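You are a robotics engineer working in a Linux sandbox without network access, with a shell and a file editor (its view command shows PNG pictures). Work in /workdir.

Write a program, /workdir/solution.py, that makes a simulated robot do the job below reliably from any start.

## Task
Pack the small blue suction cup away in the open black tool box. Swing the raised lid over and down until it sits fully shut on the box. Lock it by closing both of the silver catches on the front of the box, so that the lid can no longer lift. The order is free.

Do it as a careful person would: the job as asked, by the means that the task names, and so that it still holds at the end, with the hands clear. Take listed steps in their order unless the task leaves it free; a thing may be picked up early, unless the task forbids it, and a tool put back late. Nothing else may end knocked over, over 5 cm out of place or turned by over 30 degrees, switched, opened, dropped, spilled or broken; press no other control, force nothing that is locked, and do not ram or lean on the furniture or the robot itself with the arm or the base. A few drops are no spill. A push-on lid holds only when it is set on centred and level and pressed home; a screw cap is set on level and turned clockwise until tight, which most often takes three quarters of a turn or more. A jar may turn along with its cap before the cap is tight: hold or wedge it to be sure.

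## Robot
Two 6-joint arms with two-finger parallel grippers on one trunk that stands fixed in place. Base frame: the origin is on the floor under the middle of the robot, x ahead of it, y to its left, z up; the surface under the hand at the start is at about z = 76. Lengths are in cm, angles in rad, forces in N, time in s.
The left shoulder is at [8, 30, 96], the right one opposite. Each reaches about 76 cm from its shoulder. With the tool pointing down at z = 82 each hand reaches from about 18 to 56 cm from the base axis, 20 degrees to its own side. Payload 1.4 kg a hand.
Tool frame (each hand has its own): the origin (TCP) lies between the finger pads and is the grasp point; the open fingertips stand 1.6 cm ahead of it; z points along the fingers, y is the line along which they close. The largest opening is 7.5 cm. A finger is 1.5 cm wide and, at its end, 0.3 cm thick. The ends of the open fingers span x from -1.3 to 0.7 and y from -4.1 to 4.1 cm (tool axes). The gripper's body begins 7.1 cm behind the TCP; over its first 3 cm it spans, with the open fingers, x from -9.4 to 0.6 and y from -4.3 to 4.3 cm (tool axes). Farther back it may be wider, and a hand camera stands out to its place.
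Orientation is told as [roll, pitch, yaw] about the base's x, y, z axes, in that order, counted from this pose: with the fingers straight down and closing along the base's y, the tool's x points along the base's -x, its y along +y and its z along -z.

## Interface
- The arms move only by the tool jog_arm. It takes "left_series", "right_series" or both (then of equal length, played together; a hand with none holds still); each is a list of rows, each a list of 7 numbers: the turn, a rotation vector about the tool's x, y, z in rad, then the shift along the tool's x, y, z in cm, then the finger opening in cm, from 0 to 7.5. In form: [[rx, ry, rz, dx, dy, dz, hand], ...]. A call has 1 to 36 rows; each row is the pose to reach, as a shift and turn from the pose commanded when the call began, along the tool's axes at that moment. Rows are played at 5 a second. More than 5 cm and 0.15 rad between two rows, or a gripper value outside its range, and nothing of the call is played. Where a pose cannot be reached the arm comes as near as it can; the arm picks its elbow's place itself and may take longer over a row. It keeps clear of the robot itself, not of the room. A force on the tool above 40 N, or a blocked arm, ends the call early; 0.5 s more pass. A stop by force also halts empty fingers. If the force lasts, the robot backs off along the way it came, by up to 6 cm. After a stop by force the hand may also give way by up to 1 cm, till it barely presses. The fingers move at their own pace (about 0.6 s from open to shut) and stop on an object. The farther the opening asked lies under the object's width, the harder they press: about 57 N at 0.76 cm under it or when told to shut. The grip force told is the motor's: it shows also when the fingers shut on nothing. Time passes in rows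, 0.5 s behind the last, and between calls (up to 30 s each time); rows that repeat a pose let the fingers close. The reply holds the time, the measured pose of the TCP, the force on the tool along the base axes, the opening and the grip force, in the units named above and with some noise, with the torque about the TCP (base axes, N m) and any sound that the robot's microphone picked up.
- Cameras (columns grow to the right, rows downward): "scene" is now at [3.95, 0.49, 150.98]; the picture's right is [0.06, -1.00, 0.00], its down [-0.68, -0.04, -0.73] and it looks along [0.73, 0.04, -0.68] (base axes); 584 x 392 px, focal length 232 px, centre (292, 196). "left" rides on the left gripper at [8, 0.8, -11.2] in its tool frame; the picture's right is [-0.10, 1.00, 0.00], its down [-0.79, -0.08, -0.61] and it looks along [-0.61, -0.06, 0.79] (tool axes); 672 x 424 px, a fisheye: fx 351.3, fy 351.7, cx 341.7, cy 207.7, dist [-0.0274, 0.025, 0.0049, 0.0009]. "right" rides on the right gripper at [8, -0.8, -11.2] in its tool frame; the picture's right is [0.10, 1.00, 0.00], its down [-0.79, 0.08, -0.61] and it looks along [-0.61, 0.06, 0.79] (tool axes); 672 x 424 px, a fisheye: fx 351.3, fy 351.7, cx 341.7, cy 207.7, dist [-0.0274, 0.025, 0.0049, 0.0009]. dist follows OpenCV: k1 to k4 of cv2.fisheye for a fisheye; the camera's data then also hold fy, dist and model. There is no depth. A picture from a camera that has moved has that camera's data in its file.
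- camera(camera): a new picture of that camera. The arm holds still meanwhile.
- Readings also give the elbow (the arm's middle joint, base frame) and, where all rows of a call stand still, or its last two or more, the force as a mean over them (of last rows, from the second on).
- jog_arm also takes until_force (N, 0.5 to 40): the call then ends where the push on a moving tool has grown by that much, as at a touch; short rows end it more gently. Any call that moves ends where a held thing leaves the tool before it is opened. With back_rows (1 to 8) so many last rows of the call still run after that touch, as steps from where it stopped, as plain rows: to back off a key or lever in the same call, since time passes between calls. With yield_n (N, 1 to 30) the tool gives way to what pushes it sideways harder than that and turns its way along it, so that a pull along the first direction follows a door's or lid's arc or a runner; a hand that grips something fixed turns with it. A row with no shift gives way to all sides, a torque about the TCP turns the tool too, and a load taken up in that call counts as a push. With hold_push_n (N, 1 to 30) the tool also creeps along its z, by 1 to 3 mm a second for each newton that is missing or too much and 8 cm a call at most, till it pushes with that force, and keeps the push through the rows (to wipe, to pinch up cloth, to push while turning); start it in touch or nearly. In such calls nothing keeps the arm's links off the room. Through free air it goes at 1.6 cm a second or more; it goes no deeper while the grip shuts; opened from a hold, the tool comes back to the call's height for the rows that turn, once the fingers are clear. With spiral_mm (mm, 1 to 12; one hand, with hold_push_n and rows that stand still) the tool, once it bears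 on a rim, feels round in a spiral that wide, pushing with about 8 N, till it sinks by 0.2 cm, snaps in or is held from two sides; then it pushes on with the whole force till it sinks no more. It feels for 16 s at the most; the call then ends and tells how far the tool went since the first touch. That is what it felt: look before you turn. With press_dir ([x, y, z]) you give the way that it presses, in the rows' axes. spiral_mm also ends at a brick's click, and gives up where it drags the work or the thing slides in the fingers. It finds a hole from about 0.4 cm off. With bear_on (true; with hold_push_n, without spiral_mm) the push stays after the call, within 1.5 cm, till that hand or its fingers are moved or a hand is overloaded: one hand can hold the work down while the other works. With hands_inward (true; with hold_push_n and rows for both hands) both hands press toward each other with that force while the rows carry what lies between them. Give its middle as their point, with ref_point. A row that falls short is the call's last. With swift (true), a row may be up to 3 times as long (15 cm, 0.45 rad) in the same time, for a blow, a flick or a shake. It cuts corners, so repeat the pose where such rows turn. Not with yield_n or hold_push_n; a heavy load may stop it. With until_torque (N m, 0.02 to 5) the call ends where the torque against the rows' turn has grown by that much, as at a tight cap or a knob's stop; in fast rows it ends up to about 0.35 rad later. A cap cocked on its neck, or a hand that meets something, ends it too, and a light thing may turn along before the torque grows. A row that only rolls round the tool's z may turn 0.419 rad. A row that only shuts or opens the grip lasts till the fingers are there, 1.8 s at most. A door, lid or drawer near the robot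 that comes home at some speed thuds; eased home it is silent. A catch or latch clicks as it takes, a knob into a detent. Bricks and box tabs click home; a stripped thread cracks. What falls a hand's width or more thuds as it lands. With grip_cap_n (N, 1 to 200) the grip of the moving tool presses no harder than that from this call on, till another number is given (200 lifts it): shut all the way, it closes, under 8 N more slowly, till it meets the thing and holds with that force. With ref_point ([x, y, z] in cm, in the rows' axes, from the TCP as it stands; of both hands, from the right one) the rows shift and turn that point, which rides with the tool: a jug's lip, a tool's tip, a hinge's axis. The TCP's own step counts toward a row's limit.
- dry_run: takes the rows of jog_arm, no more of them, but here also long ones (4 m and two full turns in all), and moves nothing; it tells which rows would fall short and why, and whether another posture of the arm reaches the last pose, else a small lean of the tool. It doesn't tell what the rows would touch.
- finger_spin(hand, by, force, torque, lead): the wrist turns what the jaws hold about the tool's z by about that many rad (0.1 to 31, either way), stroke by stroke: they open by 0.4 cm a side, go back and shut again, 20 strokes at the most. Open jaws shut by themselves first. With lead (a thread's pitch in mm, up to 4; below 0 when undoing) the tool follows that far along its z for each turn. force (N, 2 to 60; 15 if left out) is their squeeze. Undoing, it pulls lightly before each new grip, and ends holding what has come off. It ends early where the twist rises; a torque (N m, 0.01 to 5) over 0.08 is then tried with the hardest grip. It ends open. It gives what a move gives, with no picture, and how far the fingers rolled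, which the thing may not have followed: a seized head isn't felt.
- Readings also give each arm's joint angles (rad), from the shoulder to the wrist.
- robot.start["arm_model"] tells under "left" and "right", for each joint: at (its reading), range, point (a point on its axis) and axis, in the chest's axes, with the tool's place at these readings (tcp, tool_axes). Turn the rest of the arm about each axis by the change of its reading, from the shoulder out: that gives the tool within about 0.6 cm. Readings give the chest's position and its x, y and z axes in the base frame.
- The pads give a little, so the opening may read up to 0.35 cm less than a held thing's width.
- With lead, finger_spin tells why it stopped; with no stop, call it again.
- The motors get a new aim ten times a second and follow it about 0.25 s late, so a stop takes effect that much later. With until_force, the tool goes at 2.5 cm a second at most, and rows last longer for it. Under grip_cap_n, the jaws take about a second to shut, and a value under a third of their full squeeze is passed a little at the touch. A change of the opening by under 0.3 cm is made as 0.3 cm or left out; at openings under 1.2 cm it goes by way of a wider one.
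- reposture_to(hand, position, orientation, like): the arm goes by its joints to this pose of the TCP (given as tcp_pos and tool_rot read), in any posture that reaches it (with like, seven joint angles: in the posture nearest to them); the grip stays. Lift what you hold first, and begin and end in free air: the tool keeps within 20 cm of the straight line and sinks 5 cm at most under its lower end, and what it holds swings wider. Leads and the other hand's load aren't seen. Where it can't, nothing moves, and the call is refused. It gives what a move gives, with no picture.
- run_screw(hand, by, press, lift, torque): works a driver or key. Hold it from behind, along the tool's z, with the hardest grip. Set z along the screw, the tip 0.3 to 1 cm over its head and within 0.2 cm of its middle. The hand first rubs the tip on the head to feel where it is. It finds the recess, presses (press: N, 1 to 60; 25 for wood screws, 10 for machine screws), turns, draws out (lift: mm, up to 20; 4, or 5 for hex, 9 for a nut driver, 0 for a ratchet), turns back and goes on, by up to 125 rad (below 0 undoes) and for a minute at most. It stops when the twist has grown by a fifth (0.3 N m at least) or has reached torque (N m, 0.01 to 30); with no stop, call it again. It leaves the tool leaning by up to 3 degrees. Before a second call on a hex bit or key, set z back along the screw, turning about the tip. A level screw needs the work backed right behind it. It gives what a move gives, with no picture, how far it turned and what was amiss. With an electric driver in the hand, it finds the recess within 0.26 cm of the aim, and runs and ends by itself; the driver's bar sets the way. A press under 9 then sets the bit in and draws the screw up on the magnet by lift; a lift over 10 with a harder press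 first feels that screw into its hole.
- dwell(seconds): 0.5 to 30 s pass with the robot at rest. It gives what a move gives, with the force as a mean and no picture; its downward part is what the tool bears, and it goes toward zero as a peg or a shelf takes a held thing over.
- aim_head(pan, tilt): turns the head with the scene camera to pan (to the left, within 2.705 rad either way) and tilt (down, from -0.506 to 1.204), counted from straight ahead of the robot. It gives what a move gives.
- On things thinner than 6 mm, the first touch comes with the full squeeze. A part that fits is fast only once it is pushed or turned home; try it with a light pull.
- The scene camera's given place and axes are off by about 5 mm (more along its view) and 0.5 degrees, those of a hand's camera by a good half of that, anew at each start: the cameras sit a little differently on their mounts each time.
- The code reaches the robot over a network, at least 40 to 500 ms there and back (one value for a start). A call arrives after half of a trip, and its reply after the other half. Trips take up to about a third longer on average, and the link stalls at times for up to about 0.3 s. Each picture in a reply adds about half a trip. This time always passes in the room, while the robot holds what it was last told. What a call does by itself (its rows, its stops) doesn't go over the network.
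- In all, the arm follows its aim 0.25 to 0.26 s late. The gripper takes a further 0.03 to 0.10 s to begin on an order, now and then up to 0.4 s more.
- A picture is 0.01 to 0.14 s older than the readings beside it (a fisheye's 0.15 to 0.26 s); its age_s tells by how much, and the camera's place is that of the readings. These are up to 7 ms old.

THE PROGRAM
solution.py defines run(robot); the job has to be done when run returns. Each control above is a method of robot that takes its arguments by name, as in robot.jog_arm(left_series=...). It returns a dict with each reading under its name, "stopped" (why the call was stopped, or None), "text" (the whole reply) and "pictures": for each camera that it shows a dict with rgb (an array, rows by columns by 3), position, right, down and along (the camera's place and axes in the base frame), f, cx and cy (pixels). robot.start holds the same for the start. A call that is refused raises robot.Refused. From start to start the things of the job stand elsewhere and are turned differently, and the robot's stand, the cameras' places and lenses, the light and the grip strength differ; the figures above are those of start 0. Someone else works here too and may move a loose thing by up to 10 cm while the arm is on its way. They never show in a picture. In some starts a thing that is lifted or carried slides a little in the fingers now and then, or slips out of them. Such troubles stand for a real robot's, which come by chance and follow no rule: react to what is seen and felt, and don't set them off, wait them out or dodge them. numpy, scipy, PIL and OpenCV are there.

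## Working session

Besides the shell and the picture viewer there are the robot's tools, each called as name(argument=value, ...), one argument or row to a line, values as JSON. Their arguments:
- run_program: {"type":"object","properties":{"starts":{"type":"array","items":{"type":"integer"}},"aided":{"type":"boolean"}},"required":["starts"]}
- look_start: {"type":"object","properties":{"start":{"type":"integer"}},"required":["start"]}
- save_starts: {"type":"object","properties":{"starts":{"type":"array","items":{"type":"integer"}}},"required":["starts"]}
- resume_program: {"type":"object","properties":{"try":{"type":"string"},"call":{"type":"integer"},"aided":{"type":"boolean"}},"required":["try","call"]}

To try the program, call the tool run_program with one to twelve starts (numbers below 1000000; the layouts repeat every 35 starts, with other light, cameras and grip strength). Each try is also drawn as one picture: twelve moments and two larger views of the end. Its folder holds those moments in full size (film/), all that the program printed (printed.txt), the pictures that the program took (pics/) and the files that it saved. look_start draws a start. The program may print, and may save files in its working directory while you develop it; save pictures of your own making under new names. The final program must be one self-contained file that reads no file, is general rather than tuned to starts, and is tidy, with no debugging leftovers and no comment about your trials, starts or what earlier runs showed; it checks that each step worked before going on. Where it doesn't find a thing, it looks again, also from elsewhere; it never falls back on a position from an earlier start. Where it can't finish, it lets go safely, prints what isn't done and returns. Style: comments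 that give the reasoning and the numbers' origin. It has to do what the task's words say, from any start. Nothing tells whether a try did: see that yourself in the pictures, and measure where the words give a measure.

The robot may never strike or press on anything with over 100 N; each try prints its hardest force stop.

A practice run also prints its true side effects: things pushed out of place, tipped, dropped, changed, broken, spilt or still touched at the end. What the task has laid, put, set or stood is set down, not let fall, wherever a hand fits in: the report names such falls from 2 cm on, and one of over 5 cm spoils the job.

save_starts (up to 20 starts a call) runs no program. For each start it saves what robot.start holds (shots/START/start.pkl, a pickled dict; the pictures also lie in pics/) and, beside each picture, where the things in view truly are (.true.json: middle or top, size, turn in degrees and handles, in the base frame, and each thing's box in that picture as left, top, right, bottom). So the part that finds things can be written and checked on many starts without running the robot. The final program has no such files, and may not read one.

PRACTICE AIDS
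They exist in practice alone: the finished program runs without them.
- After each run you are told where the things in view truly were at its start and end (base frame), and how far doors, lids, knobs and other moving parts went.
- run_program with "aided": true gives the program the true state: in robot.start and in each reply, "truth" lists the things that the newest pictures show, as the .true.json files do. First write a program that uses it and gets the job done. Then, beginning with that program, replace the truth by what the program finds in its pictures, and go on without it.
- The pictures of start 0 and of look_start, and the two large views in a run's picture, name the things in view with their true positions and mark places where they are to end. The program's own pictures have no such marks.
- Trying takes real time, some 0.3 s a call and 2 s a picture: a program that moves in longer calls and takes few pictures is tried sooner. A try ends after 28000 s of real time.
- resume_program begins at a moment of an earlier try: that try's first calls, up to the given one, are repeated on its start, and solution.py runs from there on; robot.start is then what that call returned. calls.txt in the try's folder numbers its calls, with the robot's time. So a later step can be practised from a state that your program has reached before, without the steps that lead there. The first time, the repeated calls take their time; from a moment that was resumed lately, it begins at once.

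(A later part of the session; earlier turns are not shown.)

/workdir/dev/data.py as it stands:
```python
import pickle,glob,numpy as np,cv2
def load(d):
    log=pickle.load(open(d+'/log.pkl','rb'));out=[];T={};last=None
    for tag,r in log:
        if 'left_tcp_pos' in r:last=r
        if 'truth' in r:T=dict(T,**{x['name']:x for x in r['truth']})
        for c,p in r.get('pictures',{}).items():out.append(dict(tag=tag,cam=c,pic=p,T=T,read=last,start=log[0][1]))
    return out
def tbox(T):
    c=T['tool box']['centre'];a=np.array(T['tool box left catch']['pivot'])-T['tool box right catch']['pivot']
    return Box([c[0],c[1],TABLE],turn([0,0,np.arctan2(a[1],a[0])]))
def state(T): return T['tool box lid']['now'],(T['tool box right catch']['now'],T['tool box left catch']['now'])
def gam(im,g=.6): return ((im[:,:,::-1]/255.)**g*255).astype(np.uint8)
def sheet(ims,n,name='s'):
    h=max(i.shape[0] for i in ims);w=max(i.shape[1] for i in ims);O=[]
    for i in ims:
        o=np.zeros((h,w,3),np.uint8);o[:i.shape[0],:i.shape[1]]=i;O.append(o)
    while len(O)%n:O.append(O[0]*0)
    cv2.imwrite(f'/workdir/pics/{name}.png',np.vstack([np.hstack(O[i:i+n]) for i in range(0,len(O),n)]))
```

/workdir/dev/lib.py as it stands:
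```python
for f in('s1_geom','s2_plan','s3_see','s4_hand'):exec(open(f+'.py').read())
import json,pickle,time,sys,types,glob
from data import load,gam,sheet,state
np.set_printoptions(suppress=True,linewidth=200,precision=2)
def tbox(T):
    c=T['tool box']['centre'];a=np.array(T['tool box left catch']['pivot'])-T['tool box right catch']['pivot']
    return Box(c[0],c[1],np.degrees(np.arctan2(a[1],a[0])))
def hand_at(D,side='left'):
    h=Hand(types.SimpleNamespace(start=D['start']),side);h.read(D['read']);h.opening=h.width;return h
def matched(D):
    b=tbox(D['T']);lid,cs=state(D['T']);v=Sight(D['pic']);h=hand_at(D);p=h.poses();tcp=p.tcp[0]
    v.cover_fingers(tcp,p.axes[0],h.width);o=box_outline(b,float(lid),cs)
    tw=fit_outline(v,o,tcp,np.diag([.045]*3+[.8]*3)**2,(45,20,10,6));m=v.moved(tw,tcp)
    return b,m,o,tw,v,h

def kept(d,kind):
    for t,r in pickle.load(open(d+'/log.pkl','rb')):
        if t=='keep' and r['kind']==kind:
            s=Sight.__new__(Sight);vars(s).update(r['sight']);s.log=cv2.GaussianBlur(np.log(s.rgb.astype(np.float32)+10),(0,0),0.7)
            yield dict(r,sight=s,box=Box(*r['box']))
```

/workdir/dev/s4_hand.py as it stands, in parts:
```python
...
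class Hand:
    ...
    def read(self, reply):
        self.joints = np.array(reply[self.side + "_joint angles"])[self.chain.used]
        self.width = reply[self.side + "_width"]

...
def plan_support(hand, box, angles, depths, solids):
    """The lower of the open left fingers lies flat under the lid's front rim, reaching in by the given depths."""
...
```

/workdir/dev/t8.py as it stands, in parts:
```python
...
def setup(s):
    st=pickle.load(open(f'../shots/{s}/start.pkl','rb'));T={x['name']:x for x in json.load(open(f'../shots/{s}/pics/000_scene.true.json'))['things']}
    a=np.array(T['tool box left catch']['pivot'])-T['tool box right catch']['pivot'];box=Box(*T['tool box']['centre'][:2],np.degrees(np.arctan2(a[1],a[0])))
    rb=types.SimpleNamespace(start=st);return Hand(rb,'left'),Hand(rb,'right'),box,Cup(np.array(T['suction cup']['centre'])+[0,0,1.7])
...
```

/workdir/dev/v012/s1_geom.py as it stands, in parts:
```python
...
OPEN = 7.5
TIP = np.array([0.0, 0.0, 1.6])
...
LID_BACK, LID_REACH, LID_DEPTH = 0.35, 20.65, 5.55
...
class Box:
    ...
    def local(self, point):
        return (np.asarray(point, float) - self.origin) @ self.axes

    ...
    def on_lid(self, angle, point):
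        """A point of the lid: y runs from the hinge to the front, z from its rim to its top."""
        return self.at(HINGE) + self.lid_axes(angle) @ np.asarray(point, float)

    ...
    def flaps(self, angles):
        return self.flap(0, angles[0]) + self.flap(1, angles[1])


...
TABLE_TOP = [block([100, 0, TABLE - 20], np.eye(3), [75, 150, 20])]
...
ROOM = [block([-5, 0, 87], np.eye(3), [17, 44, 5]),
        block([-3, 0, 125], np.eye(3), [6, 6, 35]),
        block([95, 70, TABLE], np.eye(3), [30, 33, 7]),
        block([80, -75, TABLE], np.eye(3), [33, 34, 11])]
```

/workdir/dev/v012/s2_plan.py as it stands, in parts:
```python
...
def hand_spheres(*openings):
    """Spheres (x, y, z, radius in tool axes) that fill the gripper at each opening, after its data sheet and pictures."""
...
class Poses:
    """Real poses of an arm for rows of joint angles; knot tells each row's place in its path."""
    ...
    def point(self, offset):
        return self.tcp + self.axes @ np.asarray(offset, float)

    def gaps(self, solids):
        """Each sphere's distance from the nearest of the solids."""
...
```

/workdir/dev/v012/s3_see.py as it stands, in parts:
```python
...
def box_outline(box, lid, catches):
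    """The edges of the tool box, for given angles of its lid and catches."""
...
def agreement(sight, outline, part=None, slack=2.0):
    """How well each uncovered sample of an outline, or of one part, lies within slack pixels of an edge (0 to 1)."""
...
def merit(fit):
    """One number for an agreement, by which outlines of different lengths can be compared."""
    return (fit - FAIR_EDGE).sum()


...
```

```bash
cd /workdir/dev; export OMP_NUM_THREADS=1; sed -n 1,40p t8.py; cat > t15.py <<'E'
from t8 import *
A=np.array([62.0, 62, 55, 48, 40, 30, 20, 12, 6, 3, 1.5, 0.4, 0.4, 0.4]);Dp=np.array([-4.0] + [2.5] * 8 + [2, 1.5, 0.5, -2.5, -6])
for s in range(35):
    L,R,box,cup=setup(s);B=box.flaps((100,100))+ROOM+TABLE_TOP
    P,c=plan_support(L,box,A,Dp,B);p=Poses(L.chain,P,hand_spheres(OPEN))
    rims=np.array([box.on_lid(a,[0,LID_REACH,0]) for a in A]);tip=box.local(p.point(TIP+[0,3.75,0]))
    print(s,box.origin[:2],round(box.yaw),f'cost {c:.1f} gap {p.gaps(B).min():.1f} y_z {p.y[:,2].max():.2f}',tip[1],tip[-3],np.degrees(np.arcsin(p.z[[1,-3],2])),np.abs(np.diff(P,axis=0)).max().round(2))
E
python t15.py
```

```text
for f in('s1_geom','s2_plan','s3_see','s4_hand'):exec(open(f+'.py').read())
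import json,pickle,time,sys,types
np.set_printoptions(suppress=True,linewidth=200,precision=1)
def setup(s):
    st=pickle.load(open(f'../shots/{s}/start.pkl','rb'));T={x['name']:x for x in json.load(open(f'../shots/{s}/pics/000_scene.true.json'))['things']}
    a=np.array(T['tool box left catch']['pivot'])-T['tool box right catch']['pivot'];box=Box(*T['tool box']['centre'][:2],np.degrees(np.arctan2(a[1],a[0])))
    rb=types.SimpleNamespace(start=st);return Hand(rb,'left'),Hand(rb,'right'),box,Cup(np.array(T['suction cup']['centre'])+[0,0,1.7])
def rg(h,a,b,S):
    p=route(h.chain,a,b,h.spheres(),S)
    return None if p is None else round(Poses(h.chain,subdivided(np.vstack([a,p]),.03),h.spheres()).gaps(S).min(),1)
if __name__=='__main__':
  for s in map(int,sys.argv[1:]):
    L,R,box,cup=setup(s);t=time.time()
    B=box.walls()+box.lid(105.)+box.flaps((100,100))+ROOM
    QR,cr=plan_push(R,box,np.array([128,115,105,95,85,78,71,64,57.]),box.body()+ROOM+TABLE_TOP)
    g0=R.poses().gaps(B).min();gr=rg(R,R.joints,QR[0],B+TABLE_TOP+cup.solids()+L.solids());R.joints=QR[0];R.opening=0;B+=R.solids()
    V,cv=plan_view(L,box.at([-2,12,10]),tool_axes(-45,40),np.array([-4,0,17.]),B+TABLE_TOP);gv=rg(L,L.joints,V[0],B+TABLE_TOP+cup.solids())
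    res=[]
    for tilt in (0,15,30,40,50):
        G,cg=plan_grasp(L,cup,tilt,B);P,cp=plan_place(L,box,cup,G[-1],B);res.append((cg+cp,cg,cp,tilt,G,P))
    _,cg,cp,tilt,G,P=min(res,key=lambda r:r[0]);L.opening=6;gg=rg(L,V[0],G[0],B+TABLE_TOP+cup.solids())
    pg=Poses(L.chain,G,hand_spheres(6));pp=Poses(L.chain,P,hand_spheres(6));L.load=load_of(cup,pg.tcp[-1],pg.axes[-1]);L.width=2.;gc=rg(L,G[0],P[0],B+TABLE_TOP)
    print(s,[f'{r[1]:.0f}+{r[2]:.0f}' for r in res],tilt,'gaps',gg,round(pg.gaps(B).min(),1),gc,round(pp.gaps(B).min(),1),'at',box.local(pp.tcp[-1]),'lean',round(np.degrees(np.arccos(pp.axes[-1,2]@pg.axes[-1,2]))),f'{time.time()-t:.0f}s',flush=True)
0 [58.5 -2.9] 3 cost 1.8 gap 3.7 y_z -0.91 [-4.2 -3.2 29.6] [ 0.9  9.6 12.5] [-24.3 -10.5] 0.13
1 [ 62. -10.] 0 cost 2.9 gap 4.0 y_z -0.92 [-3.7 -3.2 29.6] [ 0.5  9.6 12.5] [-20.7 -10.1] 0.13
2 [ 61.6 -12.7] 3 cost 3.5 gap 3.7 y_z -0.92 [-3.7 -3.2 29.6] [ 1.   9.6 12.5] [-19.3 -10.1] 0.14
3 [62. -5.] 0 cost 2.0 gap 4.1 y_z -0.91 [-3.9 -3.2 29.5] [ 0.3  9.6 12.5] [-23.  -10.1] 0.14
4 [56.7  4.5] 5 cost 1.9 gap 4.2 y_z -0.91 [-4.2 -3.2 29.5] [ 0.8  9.6 12.5] [-24.5 -10.6] 0.14
5 [57. -5.] 0 cost 1.9 gap 3.9 y_z -0.91 [-4.1 -3.2 29.5] [ 0.4  9.6 12.5] [-24.2 -10.1] 0.14
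6 [ 57.6 -18.2] 1 cost 3.9 gap 3.5 y_z -0.93 [-3.7 -3.2 29.7] [ 1.2  9.6 12.5] [-18.6 -10.2] 0.15
7 [62. -5.] 0 cost 2.0 gap 4.1 y_z -0.91 [-3.9 -3.2 29.5] [ 0.3  9.6 12.5] [-23.  -10.1] 0.14
8 [65.1  2.9] 4 cost 1.9 gap 4.4 y_z -0.91 [-3.9 -3.1 29.5] [ 0.5  9.6 12.5] [-23.3 -10.4] 0.13
9 [52. -5.] 0 cost 2.1 gap 3.8 y_z -0.91 [-4.3 -3.2 29.6] [ 0.3  9.6 12.5] [-24.3 -10.1] 0.14
10 [ 49.1 -13.5] -4 cost 2.0 gap 3.3 y_z -0.91 [-4.4 -3.2 29.6] [ 0.8  9.6 12.5] [-24.2 -10.4] 0.14
11 [52.7 -6.6] -4 cost 1.9 gap 3.8 y_z -0.91 [-4.3 -3.2 29.6] [ 0.9  9.6 12.5] [-24.4 -10.5] 0.13
12 [49.4 -3. ] 2 cost 2.1 gap 3.6 y_z -0.91 [-4.5 -3.2 29.6] [ 0.9  9.6 12.5] [-24.5 -10.6] 0.14
13 [52. -5.] 0 cost 2.0 gap 3.6 y_z -0.91 [-4.4 -3.2 29.6] [ 0.9  9.6 12.5] [-24.5 -10.5] 0.13
14 [52. -5.] 0 cost 2.0 gap 3.7 y_z -0.91 [-4.3 -3.2 29.6] [ 0.6  9.6 12.5] [-24.4 -10.4] 0.14
15 [ 56.  -15.3] -4 cost 2.3 gap 3.5 y_z -0.92 [-3.9 -3.2 29.6] [ 0.9  9.6 12.5] [-22.3 -10.1] 0.14
16 [ 54.7 -13.9] -2 cost 2.0 gap 3.3 y_z -0.91 [-4.2 -3.2 29.6] [ 0.7  9.6 12.5] [-23.7 -10.3] 0.15
17 [53.8 -7.5] 1 cost 1.9 gap 3.5 y_z -0.91 [-4.4 -3.2 29.6] [ 0.8  9.6 12.5] [-24.3 -10.4] 0.14
18 [ 57. -10.] 0 cost 1.9 gap 3.4 y_z -0.91 [-4.2 -3.2 29.6] [ 0.8  9.6 12.5] [-23.9 -10.4] 0.14
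19 [62.4 -4.9] 0 cost 2.0 gap 4.1 y_z -0.92 [-3.9 -3.2 29.6] [ 0.2  9.6 12.5] [-22.8 -10.2] 0.14
20 [ 62. -10.] 0 cost 2.9 gap 4.0 y_z -0.92 [-3.7 -3.2 29.6] [ 0.5  9.6 12.5] [-20.7 -10.1] 0.13
21 [52. -5.] 0 cost 2.0 gap 3.6 y_z -0.91 [-4.4 -3.2 29.6] [ 0.9  9.6 12.5] [-24.5 -10.5] 0.13
22 [62.  0.] 0 cost 1.8 gap 4.3 y_z -0.91 [-4.  -3.1 29.5] [ 0.8  9.6 12.5] [-23.9 -10.5] 0.13
23 [57. -5.] 0 cost 1.9 gap 3.9 y_z -0.91 [-4.1 -3.2 29.5] [ 0.4  9.6 12.5] [-24.2 -10.1] 0.14
24 [ 56.1 -10.4] 6 cost 2.1 gap 3.1 y_z -0.91 [-4.4 -3.2 29.6] [ 0.8  9.6 12.5] [-23.9 -10.4] 0.15
25 [ 57. -10.] 0 cost 1.9 gap 3.4 y_z -0.91 [-4.2 -3.2 29.6] [ 0.8  9.6 12.5] [-23.9 -10.4] 0.14
26 [56.4 -7.6] 1 cost 1.9 gap 3.5 y_z -0.91 [-4.3 -3.2 29.6] [ 0.7  9.6 12.5] [-24.1 -10.4] 0.14
27 [55.7 -4.9] 1 cost 1.9 gap 3.7 y_z -0.91 [-4.3 -3.2 29.6] [ 0.9  9.6 12.5] [-24.3 -10.5] 0.13
28 [ 57.2 -14.4] 4 cost 2.4 gap 3.3 y_z -0.91 [-4.  -3.2 29.6] [ 1.3  9.6 12.5] [-22.5 -10.1] 0.15
29 [62. -5.] 0 cost 2.0 gap 4.1 y_z -0.91 [-3.9 -3.2 29.5] [ 0.5  9.6 12.5] [-23.  -10.1] 0.13
30 [62. -5.] 0 cost 2.0 gap 4.1 y_z -0.91 [-3.9 -3.2 29.5] [ 0.3  9.6 12.5] [-23.  -10.3] 0.14
31 [60.8 -5.5] 1 cost 1.9 gap 3.8 y_z -0.91 [-4.  -3.2 29.5] [ 0.5  9.6 12.5] [-23.6 -10.3] 0.14
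32 [ 53.4 -10.3] 3 cost 2.5 gap 3.6 y_z -0.91 [-4.1 -3.2 29.6] [ 1.   9.6 12.5] [-23.8 -10.1] 0.18
33 [58.4 -5.7] -4 cost 1.8 gap 4.1 y_z -0.91 [-4.1 -3.2 29.5] [ 0.8  9.6 12.5] [-24.  -10.5] 0.13
34 [52. -5.] 0 cost 2.0 gap 3.6 y_z -0.91 [-4.4 -3.2 29.6] [ 0.9  9.6 12.5] [-24.5 -10.5] 0.13
```

run_program(
  starts=[38,39,42,46,49,50,56,64],
  aided=true,
)

```text
start 38: the program ran to its end; ended at 174 s after 100 calls; force stops 0; side effects: none; picture: runs/013_start38/film.png
truly, at the start (base frame, cm): suction cup middle [42.5, 9.7, 78.1], turned -112.0 degrees; tool box middle [62.0, -5.0, 82.1], turned -180.0 degrees; tool box lid middle [62.0, -22.4, 97.9], turned to 105.0 degrees (shut 0.0, open 105.0); tool box left catch middle [73.2, 8.8, 85.4], turned to 100.0 degrees (shut 0.0, open 100.0); tool box right catch middle [50.8, 8.8, 85.4], turned to 100.0 degrees (shut 0.0, open 100.0); picture frame strut middle [62.5, -67.6, 79.8], turned to 0.0 degrees (shut -88.0, open 0.0)
truly, at the end (base frame, cm): tool box middle [61.7, -4.3, 82.2], turned -179.0 degrees; tool box lid middle [61.7, -3.9, 92.6], turned to -0.0 degrees (shut 0.0, open 105.0); tool box left catch middle [72.7, 7.2, 88.6], turned to 0.0 degrees (shut 0.0, open 100.0); tool box right catch middle [50.3, 6.8, 88.6], turned to 0.0 degrees (shut 0.0, open 100.0); picture frame strut middle [62.5, -67.6, 79.8], turned to 0.0 degrees (shut -88.0, open 0.0)
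truly, parts that move: tool box lid turns from 0 (shut) to 105 (open) degrees: 105 at the start, -0 to 105 on the way, -0 at the end; tool box left catch turns from 0 (shut) to 100 (open) degrees: 100 at the start, -0 to 100 on the way, 0 at the end; tool box right catch turns from 0 (shut) to 100 (open) degrees: 100 at the start, -0 to 100 on the way, 0 at the end; picture frame strut turns from -88 (shut) to 0 (open) degrees: 0 at the start, 0 to 0 on the way, 0 at the end; screwdriver swivel cap turns from 0 (shut) to 360 (open) degrees: -0 at the start, -0 to -0 on the way, -0 at the end

start 39: the program ran to its end; ended at 172 s after 101 calls; force stops 0; side effects: none; picture: runs/013_start39/film.png
truly, at the start (base frame, cm): suction cup middle [54.0, 23.8, 78.1], turned -73.0 degrees; tool box middle [56.7, 4.5, 82.1], turned -175.0 degrees; tool box lid middle [58.1, -12.9, 97.9], turned to 105.0 degrees (shut 0.0, open 105.0); tool box left catch middle [66.7, 19.2, 85.4], turned to 100.0 degrees (shut 0.0, open 100.0); tool box right catch middle [44.4, 17.4, 85.4], turned to 100.0 degrees (shut 0.0, open 100.0); picture frame strut middle [57.5, -67.6, 79.8], turned to 0.0 degrees (shut -88.0, open 0.0)
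truly, at the end (base frame, cm): tool box middle [56.7, 4.7, 82.2], turned -174.0 degrees; tool box lid middle [56.6, 5.1, 92.6], turned to -0.0 degrees (shut 0.0, open 105.0); tool box left catch middle [66.7, 17.0, 88.6], turned to 0.0 degrees (shut 0.0, open 100.0); tool box right catch middle [44.4, 14.8, 88.6], turned to 0.0 degrees (shut 0.0, open 100.0)
truly, parts that move: tool box lid turns from 0 (shut) to 105 (open) degrees: 105 at the start, -0 to 105 on the way, -0 at the end; tool box left catch turns from 0 (shut) to 100 (open) degrees: 100 at the start, -0 to 100 on the way, 0 at the end; tool box right catch turns from 0 (shut) to 100 (open) degrees: 100 at the start, 0 to 100 on the way, 0 at the end; picture frame strut turns from -88 (shut) to 0 (open) degrees: 0 at the start, 0 to 0 on the way, 0 at the end

start 42: the program ran to its end; ended at 161 s after 89 calls; force stops 0; side effects: none; picture: runs/013_start42/film.png
truly, at the start (base frame, cm): suction cup middle [49.5, 13.1, 78.1], turned -16.0 degrees; tool box middle [62.0, -5.0, 82.1], turned -180.0 degrees; tool box lid middle [62.0, -22.4, 97.9], turned to 105.0 degrees (shut 0.0, open 105.0); tool box left catch middle [73.2, 8.8, 85.4], turned to 100.0 degrees (shut 0.0, open 100.0); tool box right catch middle [50.8, 8.8, 85.4], turned to 100.0 degrees (shut 0.0, open 100.0); picture frame strut middle [62.5, -67.6, 79.8], turned to 0.0 degrees (shut -88.0, open 0.0)
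truly, at the end (base frame, cm): tool box middle [62.2, -4.1, 82.2], turned 179.0 degrees; tool box lid middle [62.2, -3.7, 92.6], turned to -0.0 degrees (shut 0.0, open 105.0); tool box left catch middle [73.5, 7.0, 88.6], turned to 0.0 degrees (shut 0.0, open 100.0); tool box right catch middle [51.1, 7.3, 88.6], turned to 0.0 degrees (shut 0.0, open 100.0); picture frame strut middle [62.5, -67.6, 79.8], turned to 0.0 degrees (shut -88.0, open 0.0)
truly, parts that move: tool box lid turns from 0 (shut) to 105 (open) degrees: 105 at the start, -0 to 105 on the way, -0 at the end; tool box left catch turns from 0 (shut) to 100 (open) degrees: 100 at the start, -0 to 100 on the way, 0 at the end; tool box right catch turns from 0 (shut) to 100 (open) degrees: 100 at the start, -0 to 100 on the way, 0 at the end; picture frame strut turns from -88 (shut) to 0 (open) degrees: 0 at the start, 0 to 0 on the way, 0 at the end; screwdriver swivel cap turns from 0 (shut) to 360 (open) degrees: -0 at the start, -0 to -0 on the way, -0 at the end

start 46: the program ran to its end; ended at 156 s after 90 calls; force stops 0; side effects: none; picture: runs/013_start46/film.png
truly, at the start (base frame, cm): suction cup middle [45.6, 25.9, 78.1], turned -2.0 degrees; tool box middle [52.7, -6.6, 82.1], turned 176.0 degrees; tool box lid middle [51.5, -24.0, 97.9], turned to 105.0 degrees (shut 0.0, open 105.0); tool box left catch middle [64.9, 6.4, 85.4], turned to 100.0 degrees (shut 0.0, open 100.0); tool box right catch middle [42.5, 8.0, 85.4], turned to 100.0 degrees (shut 0.0, open 100.0); picture frame strut middle [52.5, -67.6, 79.8], turned to 0.0 degrees (shut -88.0, open 0.0); picture frame middle [60.3, -67.6, 81.8], turned 90.0 degrees; warming plate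 middle [73.5, 55.0, 79.4], turned 90.0 degrees
truly, at the end (base frame, cm): tool box middle [52.7, -6.1, 82.2], turned 176.0 degrees; tool box lid middle [52.8, -5.8, 92.6], turned to -0.0 degrees (shut 0.0, open 105.0); tool box left catch middle [64.7, 4.3, 88.6], turned to 0.0 degrees (shut 0.0, open 100.0); tool box right catch middle [42.3, 5.8, 88.6], turned to 0.0 degrees (shut 0.0, open 100.0); picture frame strut middle [52.5, -67.6, 79.8], turned to 0.0 degrees (shut -88.0, open 0.0)
truly, parts that move: tool box lid turns from 0 (shut) to 105 (open) degrees: 105 at the start, -0 to 105 on the way, -0 at the end; tool box left catch turns from 0 (shut) to 100 (open) degrees: 100 at the start, -0 to 100 on the way, 0 at the end; tool box right catch turns from 0 (shut) to 100 (open) degrees: 100 at the start, -0 to 100 on the way, 0 at the end; picture frame strut turns from -88 (shut) to 0 (open) degrees: 0 at the start, 0 to 0 on the way, 0 at the end; screwdriver swivel cap turns from 0 (shut) to 360 (open) degrees: -0 at the start, -0 to -0 on the way, -0 at the end

start 49: the program ran to its end; ended at 152 s after 88 calls; force stops 0; side effects: none; picture: runs/013_start49/film.png
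truly, at the start (base frame, cm): suction cup middle [52.9, 20.5, 78.1], turned 110.0 degrees; tool box middle [52.0, -5.0, 82.1], turned -180.0 degrees; tool box lid middle [52.0, -22.4, 97.9], turned to 105.0 degrees (shut 0.0, open 105.0); tool box left catch middle [63.2, 8.8, 85.4], turned to 100.0 degrees (shut 0.0, open 100.0); tool box right catch middle [40.8, 8.8, 85.4], turned to 100.0 degrees (shut 0.0, open 100.0); picture frame strut middle [52.5, -67.6, 79.8], turned to 0.0 degrees (shut -88.0, open 0.0); picture frame middle [60.3, -67.6, 81.8], turned 90.0 degrees; warming plate middle [73.5, 55.0, 79.4], turned 90.0 degrees
truly, at the end (base frame, cm): tool box middle [51.9, -4.2, 82.2], turned -179.0 degrees; tool box lid middle [51.9, -3.9, 92.6], turned to -0.0 degrees (shut 0.0, open 105.0); tool box left catch middle [63.0, 7.2, 88.6], turned to 0.0 degrees (shut 0.0, open 100.0); tool box right catch middle [40.6, 6.9, 88.6], turned to 0.0 degrees (shut 0.0, open 100.0); picture frame strut middle [52.5, -67.6, 79.8], turned to 0.0 degrees (shut -88.0, open 0.0)
truly, parts that move: tool box lid turns from 0 (shut) to 105 (open) degrees: 105 at the start, -0 to 105 on the way, -0 at the end; tool box left catch turns from 0 (shut) to 100 (open) degrees: 100 at the start, -0 to 100 on the way, 0 at the end; tool box right catch turns from 0 (shut) to 100 (open) degrees: 100 at the start, -0 to 100 on the way, 0 at the end; picture frame strut turns from -88 (shut) to 0 (open) degrees: 0 at the start, 0 to 0 on the way, 0 at the end; screwdriver swivel cap turns from 0 (shut) to 360 (open) degrees: -0 at the start, -0 to -0 on the way, -0 at the end

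start 50: the program ran to its end; ended at 194 s after 90 calls; force stops 0; side effects: none; picture: runs/013_start50/film.png
truly, at the start (base frame, cm): suction cup middle [50.3, 8.9, 78.1], turned 133.0 degrees; tool box middle [56.0, -15.3, 82.1], turned 176.0 degrees; tool box lid middle [54.8, -32.7, 97.9], turned to 105.0 degrees (shut 0.0, open 105.0); tool box left catch middle [68.1, -2.3, 85.4], turned to 100.0 degrees (shut 0.0, open 100.0); tool box right catch middle [45.8, -0.7, 85.4], turned to 100.0 degrees (shut 0.0, open 100.0); picture frame strut middle [52.5, -72.6, 79.8], turned to 0.0 degrees (shut -88.0, open 0.0); picture frame middle [60.3, -72.6, 81.8], turned 90.0 degrees; warming plate middle [73.5, 50.0, 79.4], turned 90.0 degrees
truly, at the end (base frame, cm): tool box middle [55.9, -14.1, 82.2], turned 178.0 degrees; tool box lid middle [55.9, -13.7, 92.6], turned to -0.0 degrees (shut 0.0, open 105.0); tool box left catch middle [67.5, -3.2, 88.6], turned to 0.0 degrees (shut 0.0, open 100.0); tool box right catch middle [45.1, -2.4, 88.6], turned to 0.0 degrees (shut 0.0, open 100.0); picture frame strut middle [52.5, -72.6, 79.8], turned to 0.0 degrees (shut -88.0, open 0.0); picture frame middle [60.3, -72.6, 81.8], turned 90.0 degrees
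truly, parts that move: tool box lid turns from 0 (shut) to 105 (open) degrees: 105 at the start, -0 to 105 on the way, -0 at the end; tool box left catch turns from 0 (shut) to 100 (open) degrees: 100 at the start, -0 to 100 on the way, 0 at the end; tool box right catch turns from 0 (shut) to 100 (open) degrees: 100 at the start, -0 to 100 on the way, 0 at the end; picture frame strut turns from -88 (shut) to 0 (open) degrees: 0 at the start, 0 to 0 on the way, 0 at the end; screwdriver swivel cap turns from 0 (shut) to 360 (open) degrees: -0 at the start, -0 to -0 on the way, -0 at the end; sprung arm of the tweezers turns from 4 (shut) to 0 (open) degrees: 4.2 at the start, 4.2 to 4.2 on the way, 4.2 at the end

start 56: the program ran to its end; ended at 167 s after 88 calls; force stops 0; side effects: none; picture: runs/013_start56/film.png
truly, at the start (base frame, cm): suction cup middle [36.6, 13.4, 78.1], turned 149.0 degrees; tool box middle [52.0, -5.0, 82.1], turned -180.0 degrees; tool box lid middle [52.0, -22.4, 97.9], turned to 105.0 degrees (shut 0.0, open 105.0); tool box left catch middle [63.2, 8.8, 85.4], turned to 100.0 degrees (shut 0.0, open 100.0); tool box right catch middle [40.8, 8.8, 85.4], turned to 100.0 degrees (shut 0.0, open 100.0); picture frame strut middle [52.5, -67.6, 79.8], turned to 0.0 degrees (shut -88.0, open 0.0); picture frame middle [60.3, -67.6, 81.8], turned 90.0 degrees; warming plate middle [73.5, 55.0, 79.4], turned 90.0 degrees
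truly, at the end (base frame, cm): tool box middle [52.0, -4.4, 82.2], turned -179.0 degrees; tool box lid middle [52.0, -4.1, 92.6], turned to -0.0 degrees (shut 0.0, open 105.0); tool box left catch middle [63.1, 6.9, 88.6], turned to 0.1 degrees (shut 0.0, open 100.0); tool box right catch middle [40.7, 6.7, 88.6], turned to 0.0 degrees (shut 0.0, open 100.0); picture frame strut middle [52.5, -67.6, 79.8], turned to 0.0 degrees (shut -88.0, open 0.0)
truly, parts that move: tool box lid turns from 0 (shut) to 105 (open) degrees: 105 at the start, -0 to 105 on the way, -0 at the end; tool box left catch turns from 0 (shut) to 100 (open) degrees: 100 at the start, 0.1 to 100 on the way, 0.1 at the end; tool box right catch turns from 0 (shut) to 100 (open) degrees: 100 at the start, -0 to 100 on the way, 0 at the end; picture frame strut turns from -88 (shut) to 0 (open) degrees: 0 at the start, 0 to 0 on the way, 0 at the end; screwdriver swivel cap turns from 0 (shut) to 360 (open) degrees: -0 at the start, -0 to -0 on the way, -0 at the end

start 64: the program ran to its end; ended at 189 s after 90 calls; force stops 0; side effects: none; picture: runs/013_start64/film.png
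truly, at the start (base frame, cm): suction cup middle [60.8, 9.3, 78.1], turned -77.0 degrees; tool box middle [62.0, -5.0, 82.1], turned -180.0 degrees; tool box lid middle [62.0, -22.4, 97.9], turned to 105.0 degrees (shut 0.0, open 105.0); tool box left catch middle [73.2, 8.8, 85.4], turned to 100.0 degrees (shut 0.0, open 100.0); tool box right catch middle [50.8, 8.8, 85.4], turned to 100.0 degrees (shut 0.0, open 100.0); picture frame strut middle [62.5, -67.6, 79.8], turned to 0.0 degrees (shut -88.0, open 0.0)
truly, at the end (base frame, cm): tool box middle [62.0, -4.3, 82.2], turned -180.0 degrees; tool box lid middle [62.0, -4.0, 92.6], turned to -0.0 degrees (shut 0.0, open 105.0); tool box left catch middle [73.1, 7.0, 88.6], turned to 0.0 degrees (shut 0.0, open 100.0); tool box right catch middle [50.7, 6.8, 88.6], turned to 0.0 degrees (shut 0.0, open 100.0); picture frame strut middle [62.5, -67.6, 79.8], turned to 0.0 degrees (shut -88.0, open 0.0)
truly, parts that move: tool box lid turns from 0 (shut) to 105 (open) degrees: 105 at the start, -0 to 105 on the way, -0 at the end; tool box left catch turns from 0 (shut) to 100 (open) degrees: 100 at the start, -0 to 100 on the way, 0 at the end; tool box right catch turns from 0 (shut) to 100 (open) degrees: 100 at the start, -0 to 100 on the way, 0 at the end; picture frame strut turns from -88 (shut) to 0 (open) degrees: 0 at the start, 0 to 0 on the way, 0 at the end; screwdriver swivel cap turns from 0 (shut) to 360 (open) degrees: -0 at the start, -0 to -0 on the way, -0 at the end
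```

```bash
cd /workdir/dev; export OMP_NUM_THREADS=1; cat > brief.py <<'E'
import sys,glob,re
for d in sorted(glob.glob('/workdir/runs/%03d_*'%int(sys.argv[1])),key=lambda d:int(d.split('start')[1])):
    L=open(d+'/notes.txt').read().split('\n');out=[]
    looks=[float(l.split()[-1]) for l in L if ' look ' in l];sv=[float(re.sub(r'\[.*?\]','X',l).split()[6]) for l in L if ' survey ' in l]
    for l in L:
        w=l.split()
        if len(w)<2:continue
        t=l.split('|')[1].split() if '|' in l else None
        if w[1]=='cup':out.append('cup'+('-' if w[2]=='None' else '' if 'None)' in l else '(lying)'))
        if w[1]=='grasp' and w[2]=='plan':out.append(f'g{w[3]}/{w[4]}')
        if w[1] in('gripped','lifted','placed'):out.append(w[1][0].upper()+w[2])
        if w[1] in('pushed','tipped','low','lower') and t:out.append(w[1][0]+t[2])
        if w[1]=='placed' and t:out.append(t[1])
        if w[1]=='!':out.append(l.split('!')[1].strip().replace("['heard: ",'<').replace("']",'>')[:90])
        if w[1]=='angle':out.append(f'a{w[3][:-3]}:{w[4]}:{w[5]}')
    print(d.split('/')[-1],' '.join(out),f'| looks {len(looks)} min {min(looks,default=0)} surveys {len(sv)} min {min(sv,default=0)}',open(d+'/printed.txt').read().strip()[:200])
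E
python brief.py 13
```

```text
013_start38 cup- cup g48/1.73 cup cup cup g55/10.83 cup cup G1.44 L1.40 P1.40 [61.6,-5.1,78.6] cup p63.4 t47.5 l2.1 l1.4 <click> <click> a65:27:0.26 a35:27:0.38 | looks 12 min 0.68 surveys 6 min 0.73 
013_start39 cup g40/1.73 cup cup- cup g55/6.19 cup cup G1.43 L1.43 P1.43 [55.4,4.9,78.7] cup p63.1 t47.5 l1.8 l1.4 <click> <click> a25:27:0.27 a35:27:0.45 | looks 11 min 0.61 surveys 6 min 0.73 
013_start42 cup- cup g48/1.36 cup cup G1.41 L1.41 P1.41 [61.7,-5.1,78.6] cup p62.2 t46.4 l2.1 l1.4 <thud> <click> <click> a30:27:0.24 a30:27:0.37 | looks 9 min 0.65 surveys 5 min 0.75 
013_start46 cup- cup g40/1.54 cup cup G1.47 L1.45 P1.45 [53.0,-5.7,78.5] cup p62.9 t48.0 l1.8 l1.3 <thud> <click> <click> a60:18:0.18 a75:27:0.52 | looks 9 min 0.68 surveys 5 min 0.7 
013_start49 cup g48/1.61 cup cup G1.46 L1.43 P1.43 [51.8,-4.3,78.5] cup p62.8 t48.0 l1.4 l1.2 <click> <click> a25:27:0.26 a35:27:0.39 | looks 8 min 0.69 surveys 5 min 0.73 
013_start50 cup- cup g48/1.72 cup cup G1.38 L1.38 P1.40 [54.5,-15.0,78.5] cup p61.9 t46.5 l1.8 l1.4 <click> <click> a60:27:0.28 a85:27:0.56 | looks 10 min 0.58 surveys 6 min 0.79 
013_start56 cup- cup g48/2.04 cup cup G1.42 L1.42 P1.42 [52.1,-4.3,78.5] cup p61.6 t47.2 l1.4 l1.2 <thud> <click> <click> a25:27:0.28 a65:27:0.41 | looks 9 min 0.68 surveys 5 min 0.75 
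013_start64 cup g48/1.44 cup cup G1.46 L1.46 P1.46 [62.5,-5.0,78.5] cup p59.0 t48.4 l2.1 l1.4 <click> <click> a25:27:0.32 a35:27:0.34 | looks 8 min 0.63 surveys 5 min 0.73 
```

```bash
cd /workdir/dev; export OMP_NUM_THREADS=1; for s in 38 39; do sed -n 1,24p ../runs/013_start$s/notes.txt | cut -c1-120; done; cat > t16.py <<'E'
from lib import *
ims=[]
for d in sorted(glob.glob('/workdir/runs/%03d_*'%int(sys.argv[1]))):
    def best(s,b,lid,w):
        f=lambda a:agreement(s,box_outline(b,lid,[a,a]),w)
        a=max(np.arange(25,101,5),key=lambda a:merit(f(a)));F=f(a);F0=f(0.)
        return f'{a}:{len(F)}:{F.mean():.2f} m{merit(F):.1f} (shut {len(F0)}:{F0.mean():.2f} m{merit(F0):.1f})'
    K=list(kept(d,'flap'))[0];C=list(kept(d,'cup'))[0]
    print(d[-3:],'SHUT',best(K['sight'],K['box'],0.,0),'|',best(K['sight'],K['box'],0.,1),' OPEN',best(C['sight'],C['box'],105.,0),'|',best(C['sight'],C['box'],105.,1))
    ims.append(gam(K['sight'].rgb,.7)[::-1,::-1][150:380,150:550])
sheet(ims,3)
E
python t16.py 13
```

```text
2 survey 105.00 [62.24 -4.83] -0.03 375 0.77 None [139. 131. 136.]
6 survey 105.00 [62.24 -4.85] -0.10 385 0.78 0.04 [146. 145. 136. 145.]
9 look [1.08 2.61 1.51] [ 0.42  0.83 -0.75] 238 0.78
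9 cup None | [62.0,-5.0,82.1] [42.5,9.7,78.1] 105.0 100.0 100.0
12 look [ 0.29  0.49 -0.13] [ 0.2  -0.09 -0.06] 129 0.80
12 cup ([42.67 10.04 79.94] None) | [62.0,-5.0,82.1] [42.5,9.7,78.1] 105.0 100.0 100.0
12 grasp plan 48 1.73 | [62.0,-5.0,82.1] [42.5,9.7,78.1] 105.0 100.0 100.0
15 look [-0.14 -0.14 -0.27] [ 0.   -0.4   0.22] 207 0.72
15 cup ([42.71 10.18 79.84] None) | [62.0,-5.0,82.1] [42.5,9.7,78.1] 105.0 100.0 100.0
18 look [-0.01  0.42 -0.08] [0.05 0.3  0.17] 105 0.74
18 cup ([51.29 10.17 79.89] None) | [62.0,-5.0,82.1] [51.0,9.9,78.1] 105.0 100.0 100.0
21 survey 105.00 [62.19 -4.87] -0.11 385 0.78 0.08 [143. 144. 130. 146.]
24 look [ 0.05  0.11 -0.16] [-0.14  0.22 -0.24] 234 0.78
24 cup ([51.27 10.13 79.62] None) | [62.0,-5.0,82.1] [51.0,9.9,78.1] 105.0 100.0 100.0
24 grasp plan 55 10.83 | [62.0,-5.0,82.1] [51.0,9.9,78.1] 105.0 100.0 100.0
27 look [0.63 0.07 0.33] [ 0.03 -0.77  0.43] 167 0.69
27 cup ([51.11 10.29 80.04] None) | [62.0,-5.0,82.1] [51.0,9.9,78.1] 105.0 100.0 100.0
31 look [-0.32  0.16 -0.01] [ 0.17  0.38 -0.15] 129 0.68
31 cup ([51.22 10.2  79.9 ] None) | [62.0,-5.0,82.1] [51.0,9.9,78.1] 105.0 100.0 100.0
32 grasp | [62.0,-5.0,82.1] [51.0,9.9,78.1] 105.0 100.0 100.0
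33 gripped 1.44 | [61.7,-4.9,82.2] [51.1,9.9,78.1] 105.0 99.4 100.0
34 lifted 1.40 None | [61.6,-4.8,82.2] [49.9,17.0,82.9] 105.0 96.3 100.0
34 place plan 2.18 | [61.6,-4.8,82.2] [49.9,17.0,82.9] 105.0 96.3 100.0
37 survey 105.00 [62.14 -4.51] 1.29 277 0.75 0.78 [95. 96.  6. 95.]
2 survey 105.00 [56.02  5.02] 4.80 407 0.74 None [137. 136. 130.]
6 survey 105.00 [56.29  4.96] 4.86 407 0.74 0.29 [140. 137.  14. 139.]
9 look [-0.62  2.27  2.08] [-0.82  0.54 -0.37] 236 0.79
9 cup ([53.39 24.56 79.71] None) | [56.7,4.5,82.1] [54.0,23.8,78.1] 105.0 100.0 100.0
9 grasp plan 40 1.73 | [56.7,4.5,82.1] [54.0,23.8,78.1] 105.0 100.0 100.0
12 look [-0.4   0.19  0.32] [ 0.04 -0.45  0.01] 140 0.71
12 cup ([53.2  24.44 79.73] None) | [56.7,4.5,82.1] [54.0,23.8,78.1] 105.0 100.0 100.0
16 look [1.32 0.38 0.12] [-0.28  0.04  0.4 ] 83 0.61
16 cup None | [56.7,4.5,82.1] [49.1,17.8,78.1] 105.0 100.0 100.0
19 survey 105.00 [56.27  4.79] 4.85 407 0.74 0.36 [140. 135.  15. 138.]
22 look [-0.27 -0.   -0.04] [ 0.3   0.4  -0.39] 245 0.79
22 cup ([48.35 18.51 79.82] None) | [56.7,4.5,82.1] [49.1,17.8,78.1] 105.0 100.0 100.0
22 grasp plan 55 6.19 | [56.7,4.5,82.1] [49.1,17.8,78.1] 105.0 100.0 100.0
25 look [-1.05 -0.26 -0.25] [ 0.24 -0.28  0.06] 134 0.68
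25 cup ([48.36 18.45 79.7 ] None) | [56.7,4.5,82.1] [49.1,17.8,78.1] 105.0 100.0 100.0
29 look [ 0.65 -0.19  0.44] [-0.07  0.29  0.29] 95 0.71
29 cup ([48.28 18.48 80.01] None) | [56.7,4.5,82.1] [49.1,17.8,78.1] 105.0 100.0 100.0
33 grasp | [56.7,4.3,82.2] [49.1,17.8,78.1] 105.0 100.0 100.0
34 gripped 1.43 | [56.7,4.2,82.2] [49.1,17.7,78.1] 105.0 100.0 100.0
35 lifted 1.43 None | [56.7,4.2,82.2] [49.3,26.1,83.1] 105.0 100.0 100.0
35 place plan 2.19 | [56.7,4.2,82.2] [49.3,26.1,83.1] 105.0 100.0 100.0
38 survey 105.00 [56.09  4.52] 5.53 315 0.74 0.76 [107. -22. 102. 108.]
40 placed 1.43 | [56.7,4.2,82.2] [55.4,4.9,78.7] 105.0 100.0 100.0
44 cup ([54.71  5.35 80.84] None) | [56.7,4.2,82.2] [55.2,5.0,78.5] 105.0 100.0 100.0
t38 SHUT 65:27:0.26 m-3.8 (shut 27:0.84 m12.0) | 35:27:0.38 m-0.6 (shut 27:0.90 m13.6)  OPEN 100:27:0.84 m11.8 (shut 17:0.20 m-3.4) | 95:4:0.93 m2.1 (shut 14:0.41 m0.1)
t39 SHUT 25:27:0.27 m-3.6 (shut 27:0.74 m9.1) | 35:27:0.45 m1.3 (shut 27:0.72 m8.6)  OPEN 100:27:0.92 m14.1 (shut 20:0.20 m-4.1) | 100:8:0.67 m2.2 (shut 11:0.48 m0.8)
t42 SHUT 30:27:0.24 m-4.2 (shut 27:0.82 m11.3) | 30:27:0.37 m-0.7 (shut 27:0.85 m12.1)  OPEN 100:27:0.90 m13.4 (shut 23:0.16 m-5.5) | 100:19:0.78 m7.3 (shut 0:nan m0.0)
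t46 SHUT 60:18:0.18 m-4.0 (shut 27:0.91 m13.8) | 75:27:0.52 m3.1 (shut 27:0.84 m12.0)  OPEN 100:27:0.91 m13.7 (shut 24:0.18 m-5.2) | 100:22:0.85 m9.9 (shut 12:0.40 m0.0)
t49 SHUT 25:27:0.26 m-3.8 (shut 27:0.88 m13.0) | 35:27:0.39 m-0.2 (shut 27:0.86 m12.4)  OPEN 100:27:0.84 m11.9 (shut 20:0.27 m-2.6) | 100:9:0.87 m4.2 (shut 26:0.40 m-0.1)
t50 SHUT 60:27:0.28 m-3.3 (shut 27:0.79 m10.6) | 85:27:0.56 m4.4 (shut 27:0.72 m8.8)  OPEN 100:27:0.84 m11.9 (shut 17:0.26 m-2.4) | 95:3:0.97 m1.7 (shut 14:0.39 m-0.2)
t56 SHUT 25:27:0.28 m-3.3 (shut 27:0.79 m10.5) | 65:27:0.41 m0.3 (shut 27:0.71 m8.5)  OPEN 100:27:0.92 m14.0 (shut 22:0.19 m-4.7) | 100:20:0.89 m9.8 (shut 10:0.42 m0.2)
t64 SHUT 25:27:0.32 m-2.3 (shut 27:0.58 m4.8) | 35:27:0.34 m-1.7 (shut 27:0.57 m4.7)  OPEN 100:27:0.87 m12.7 (shut 19:0.15 m-4.8) | 100:5:0.66 m1.3 (shut 11:0.44 m0.4)/workdir/dev/t16.py:7: RuntimeWarning: Mean of empty slice.
  return f'{a}:{len(F)}:{F.mean():.2f} m{merit(F):.1f} (shut {len(F0)}:{F0.mean():.2f} m{merit(F0):.1f})'
numpy/_core/_methods.py:144: RuntimeWarning: invalid value encountered in scalar divide
  ret = ret.dtype.type(ret / rcount)
```

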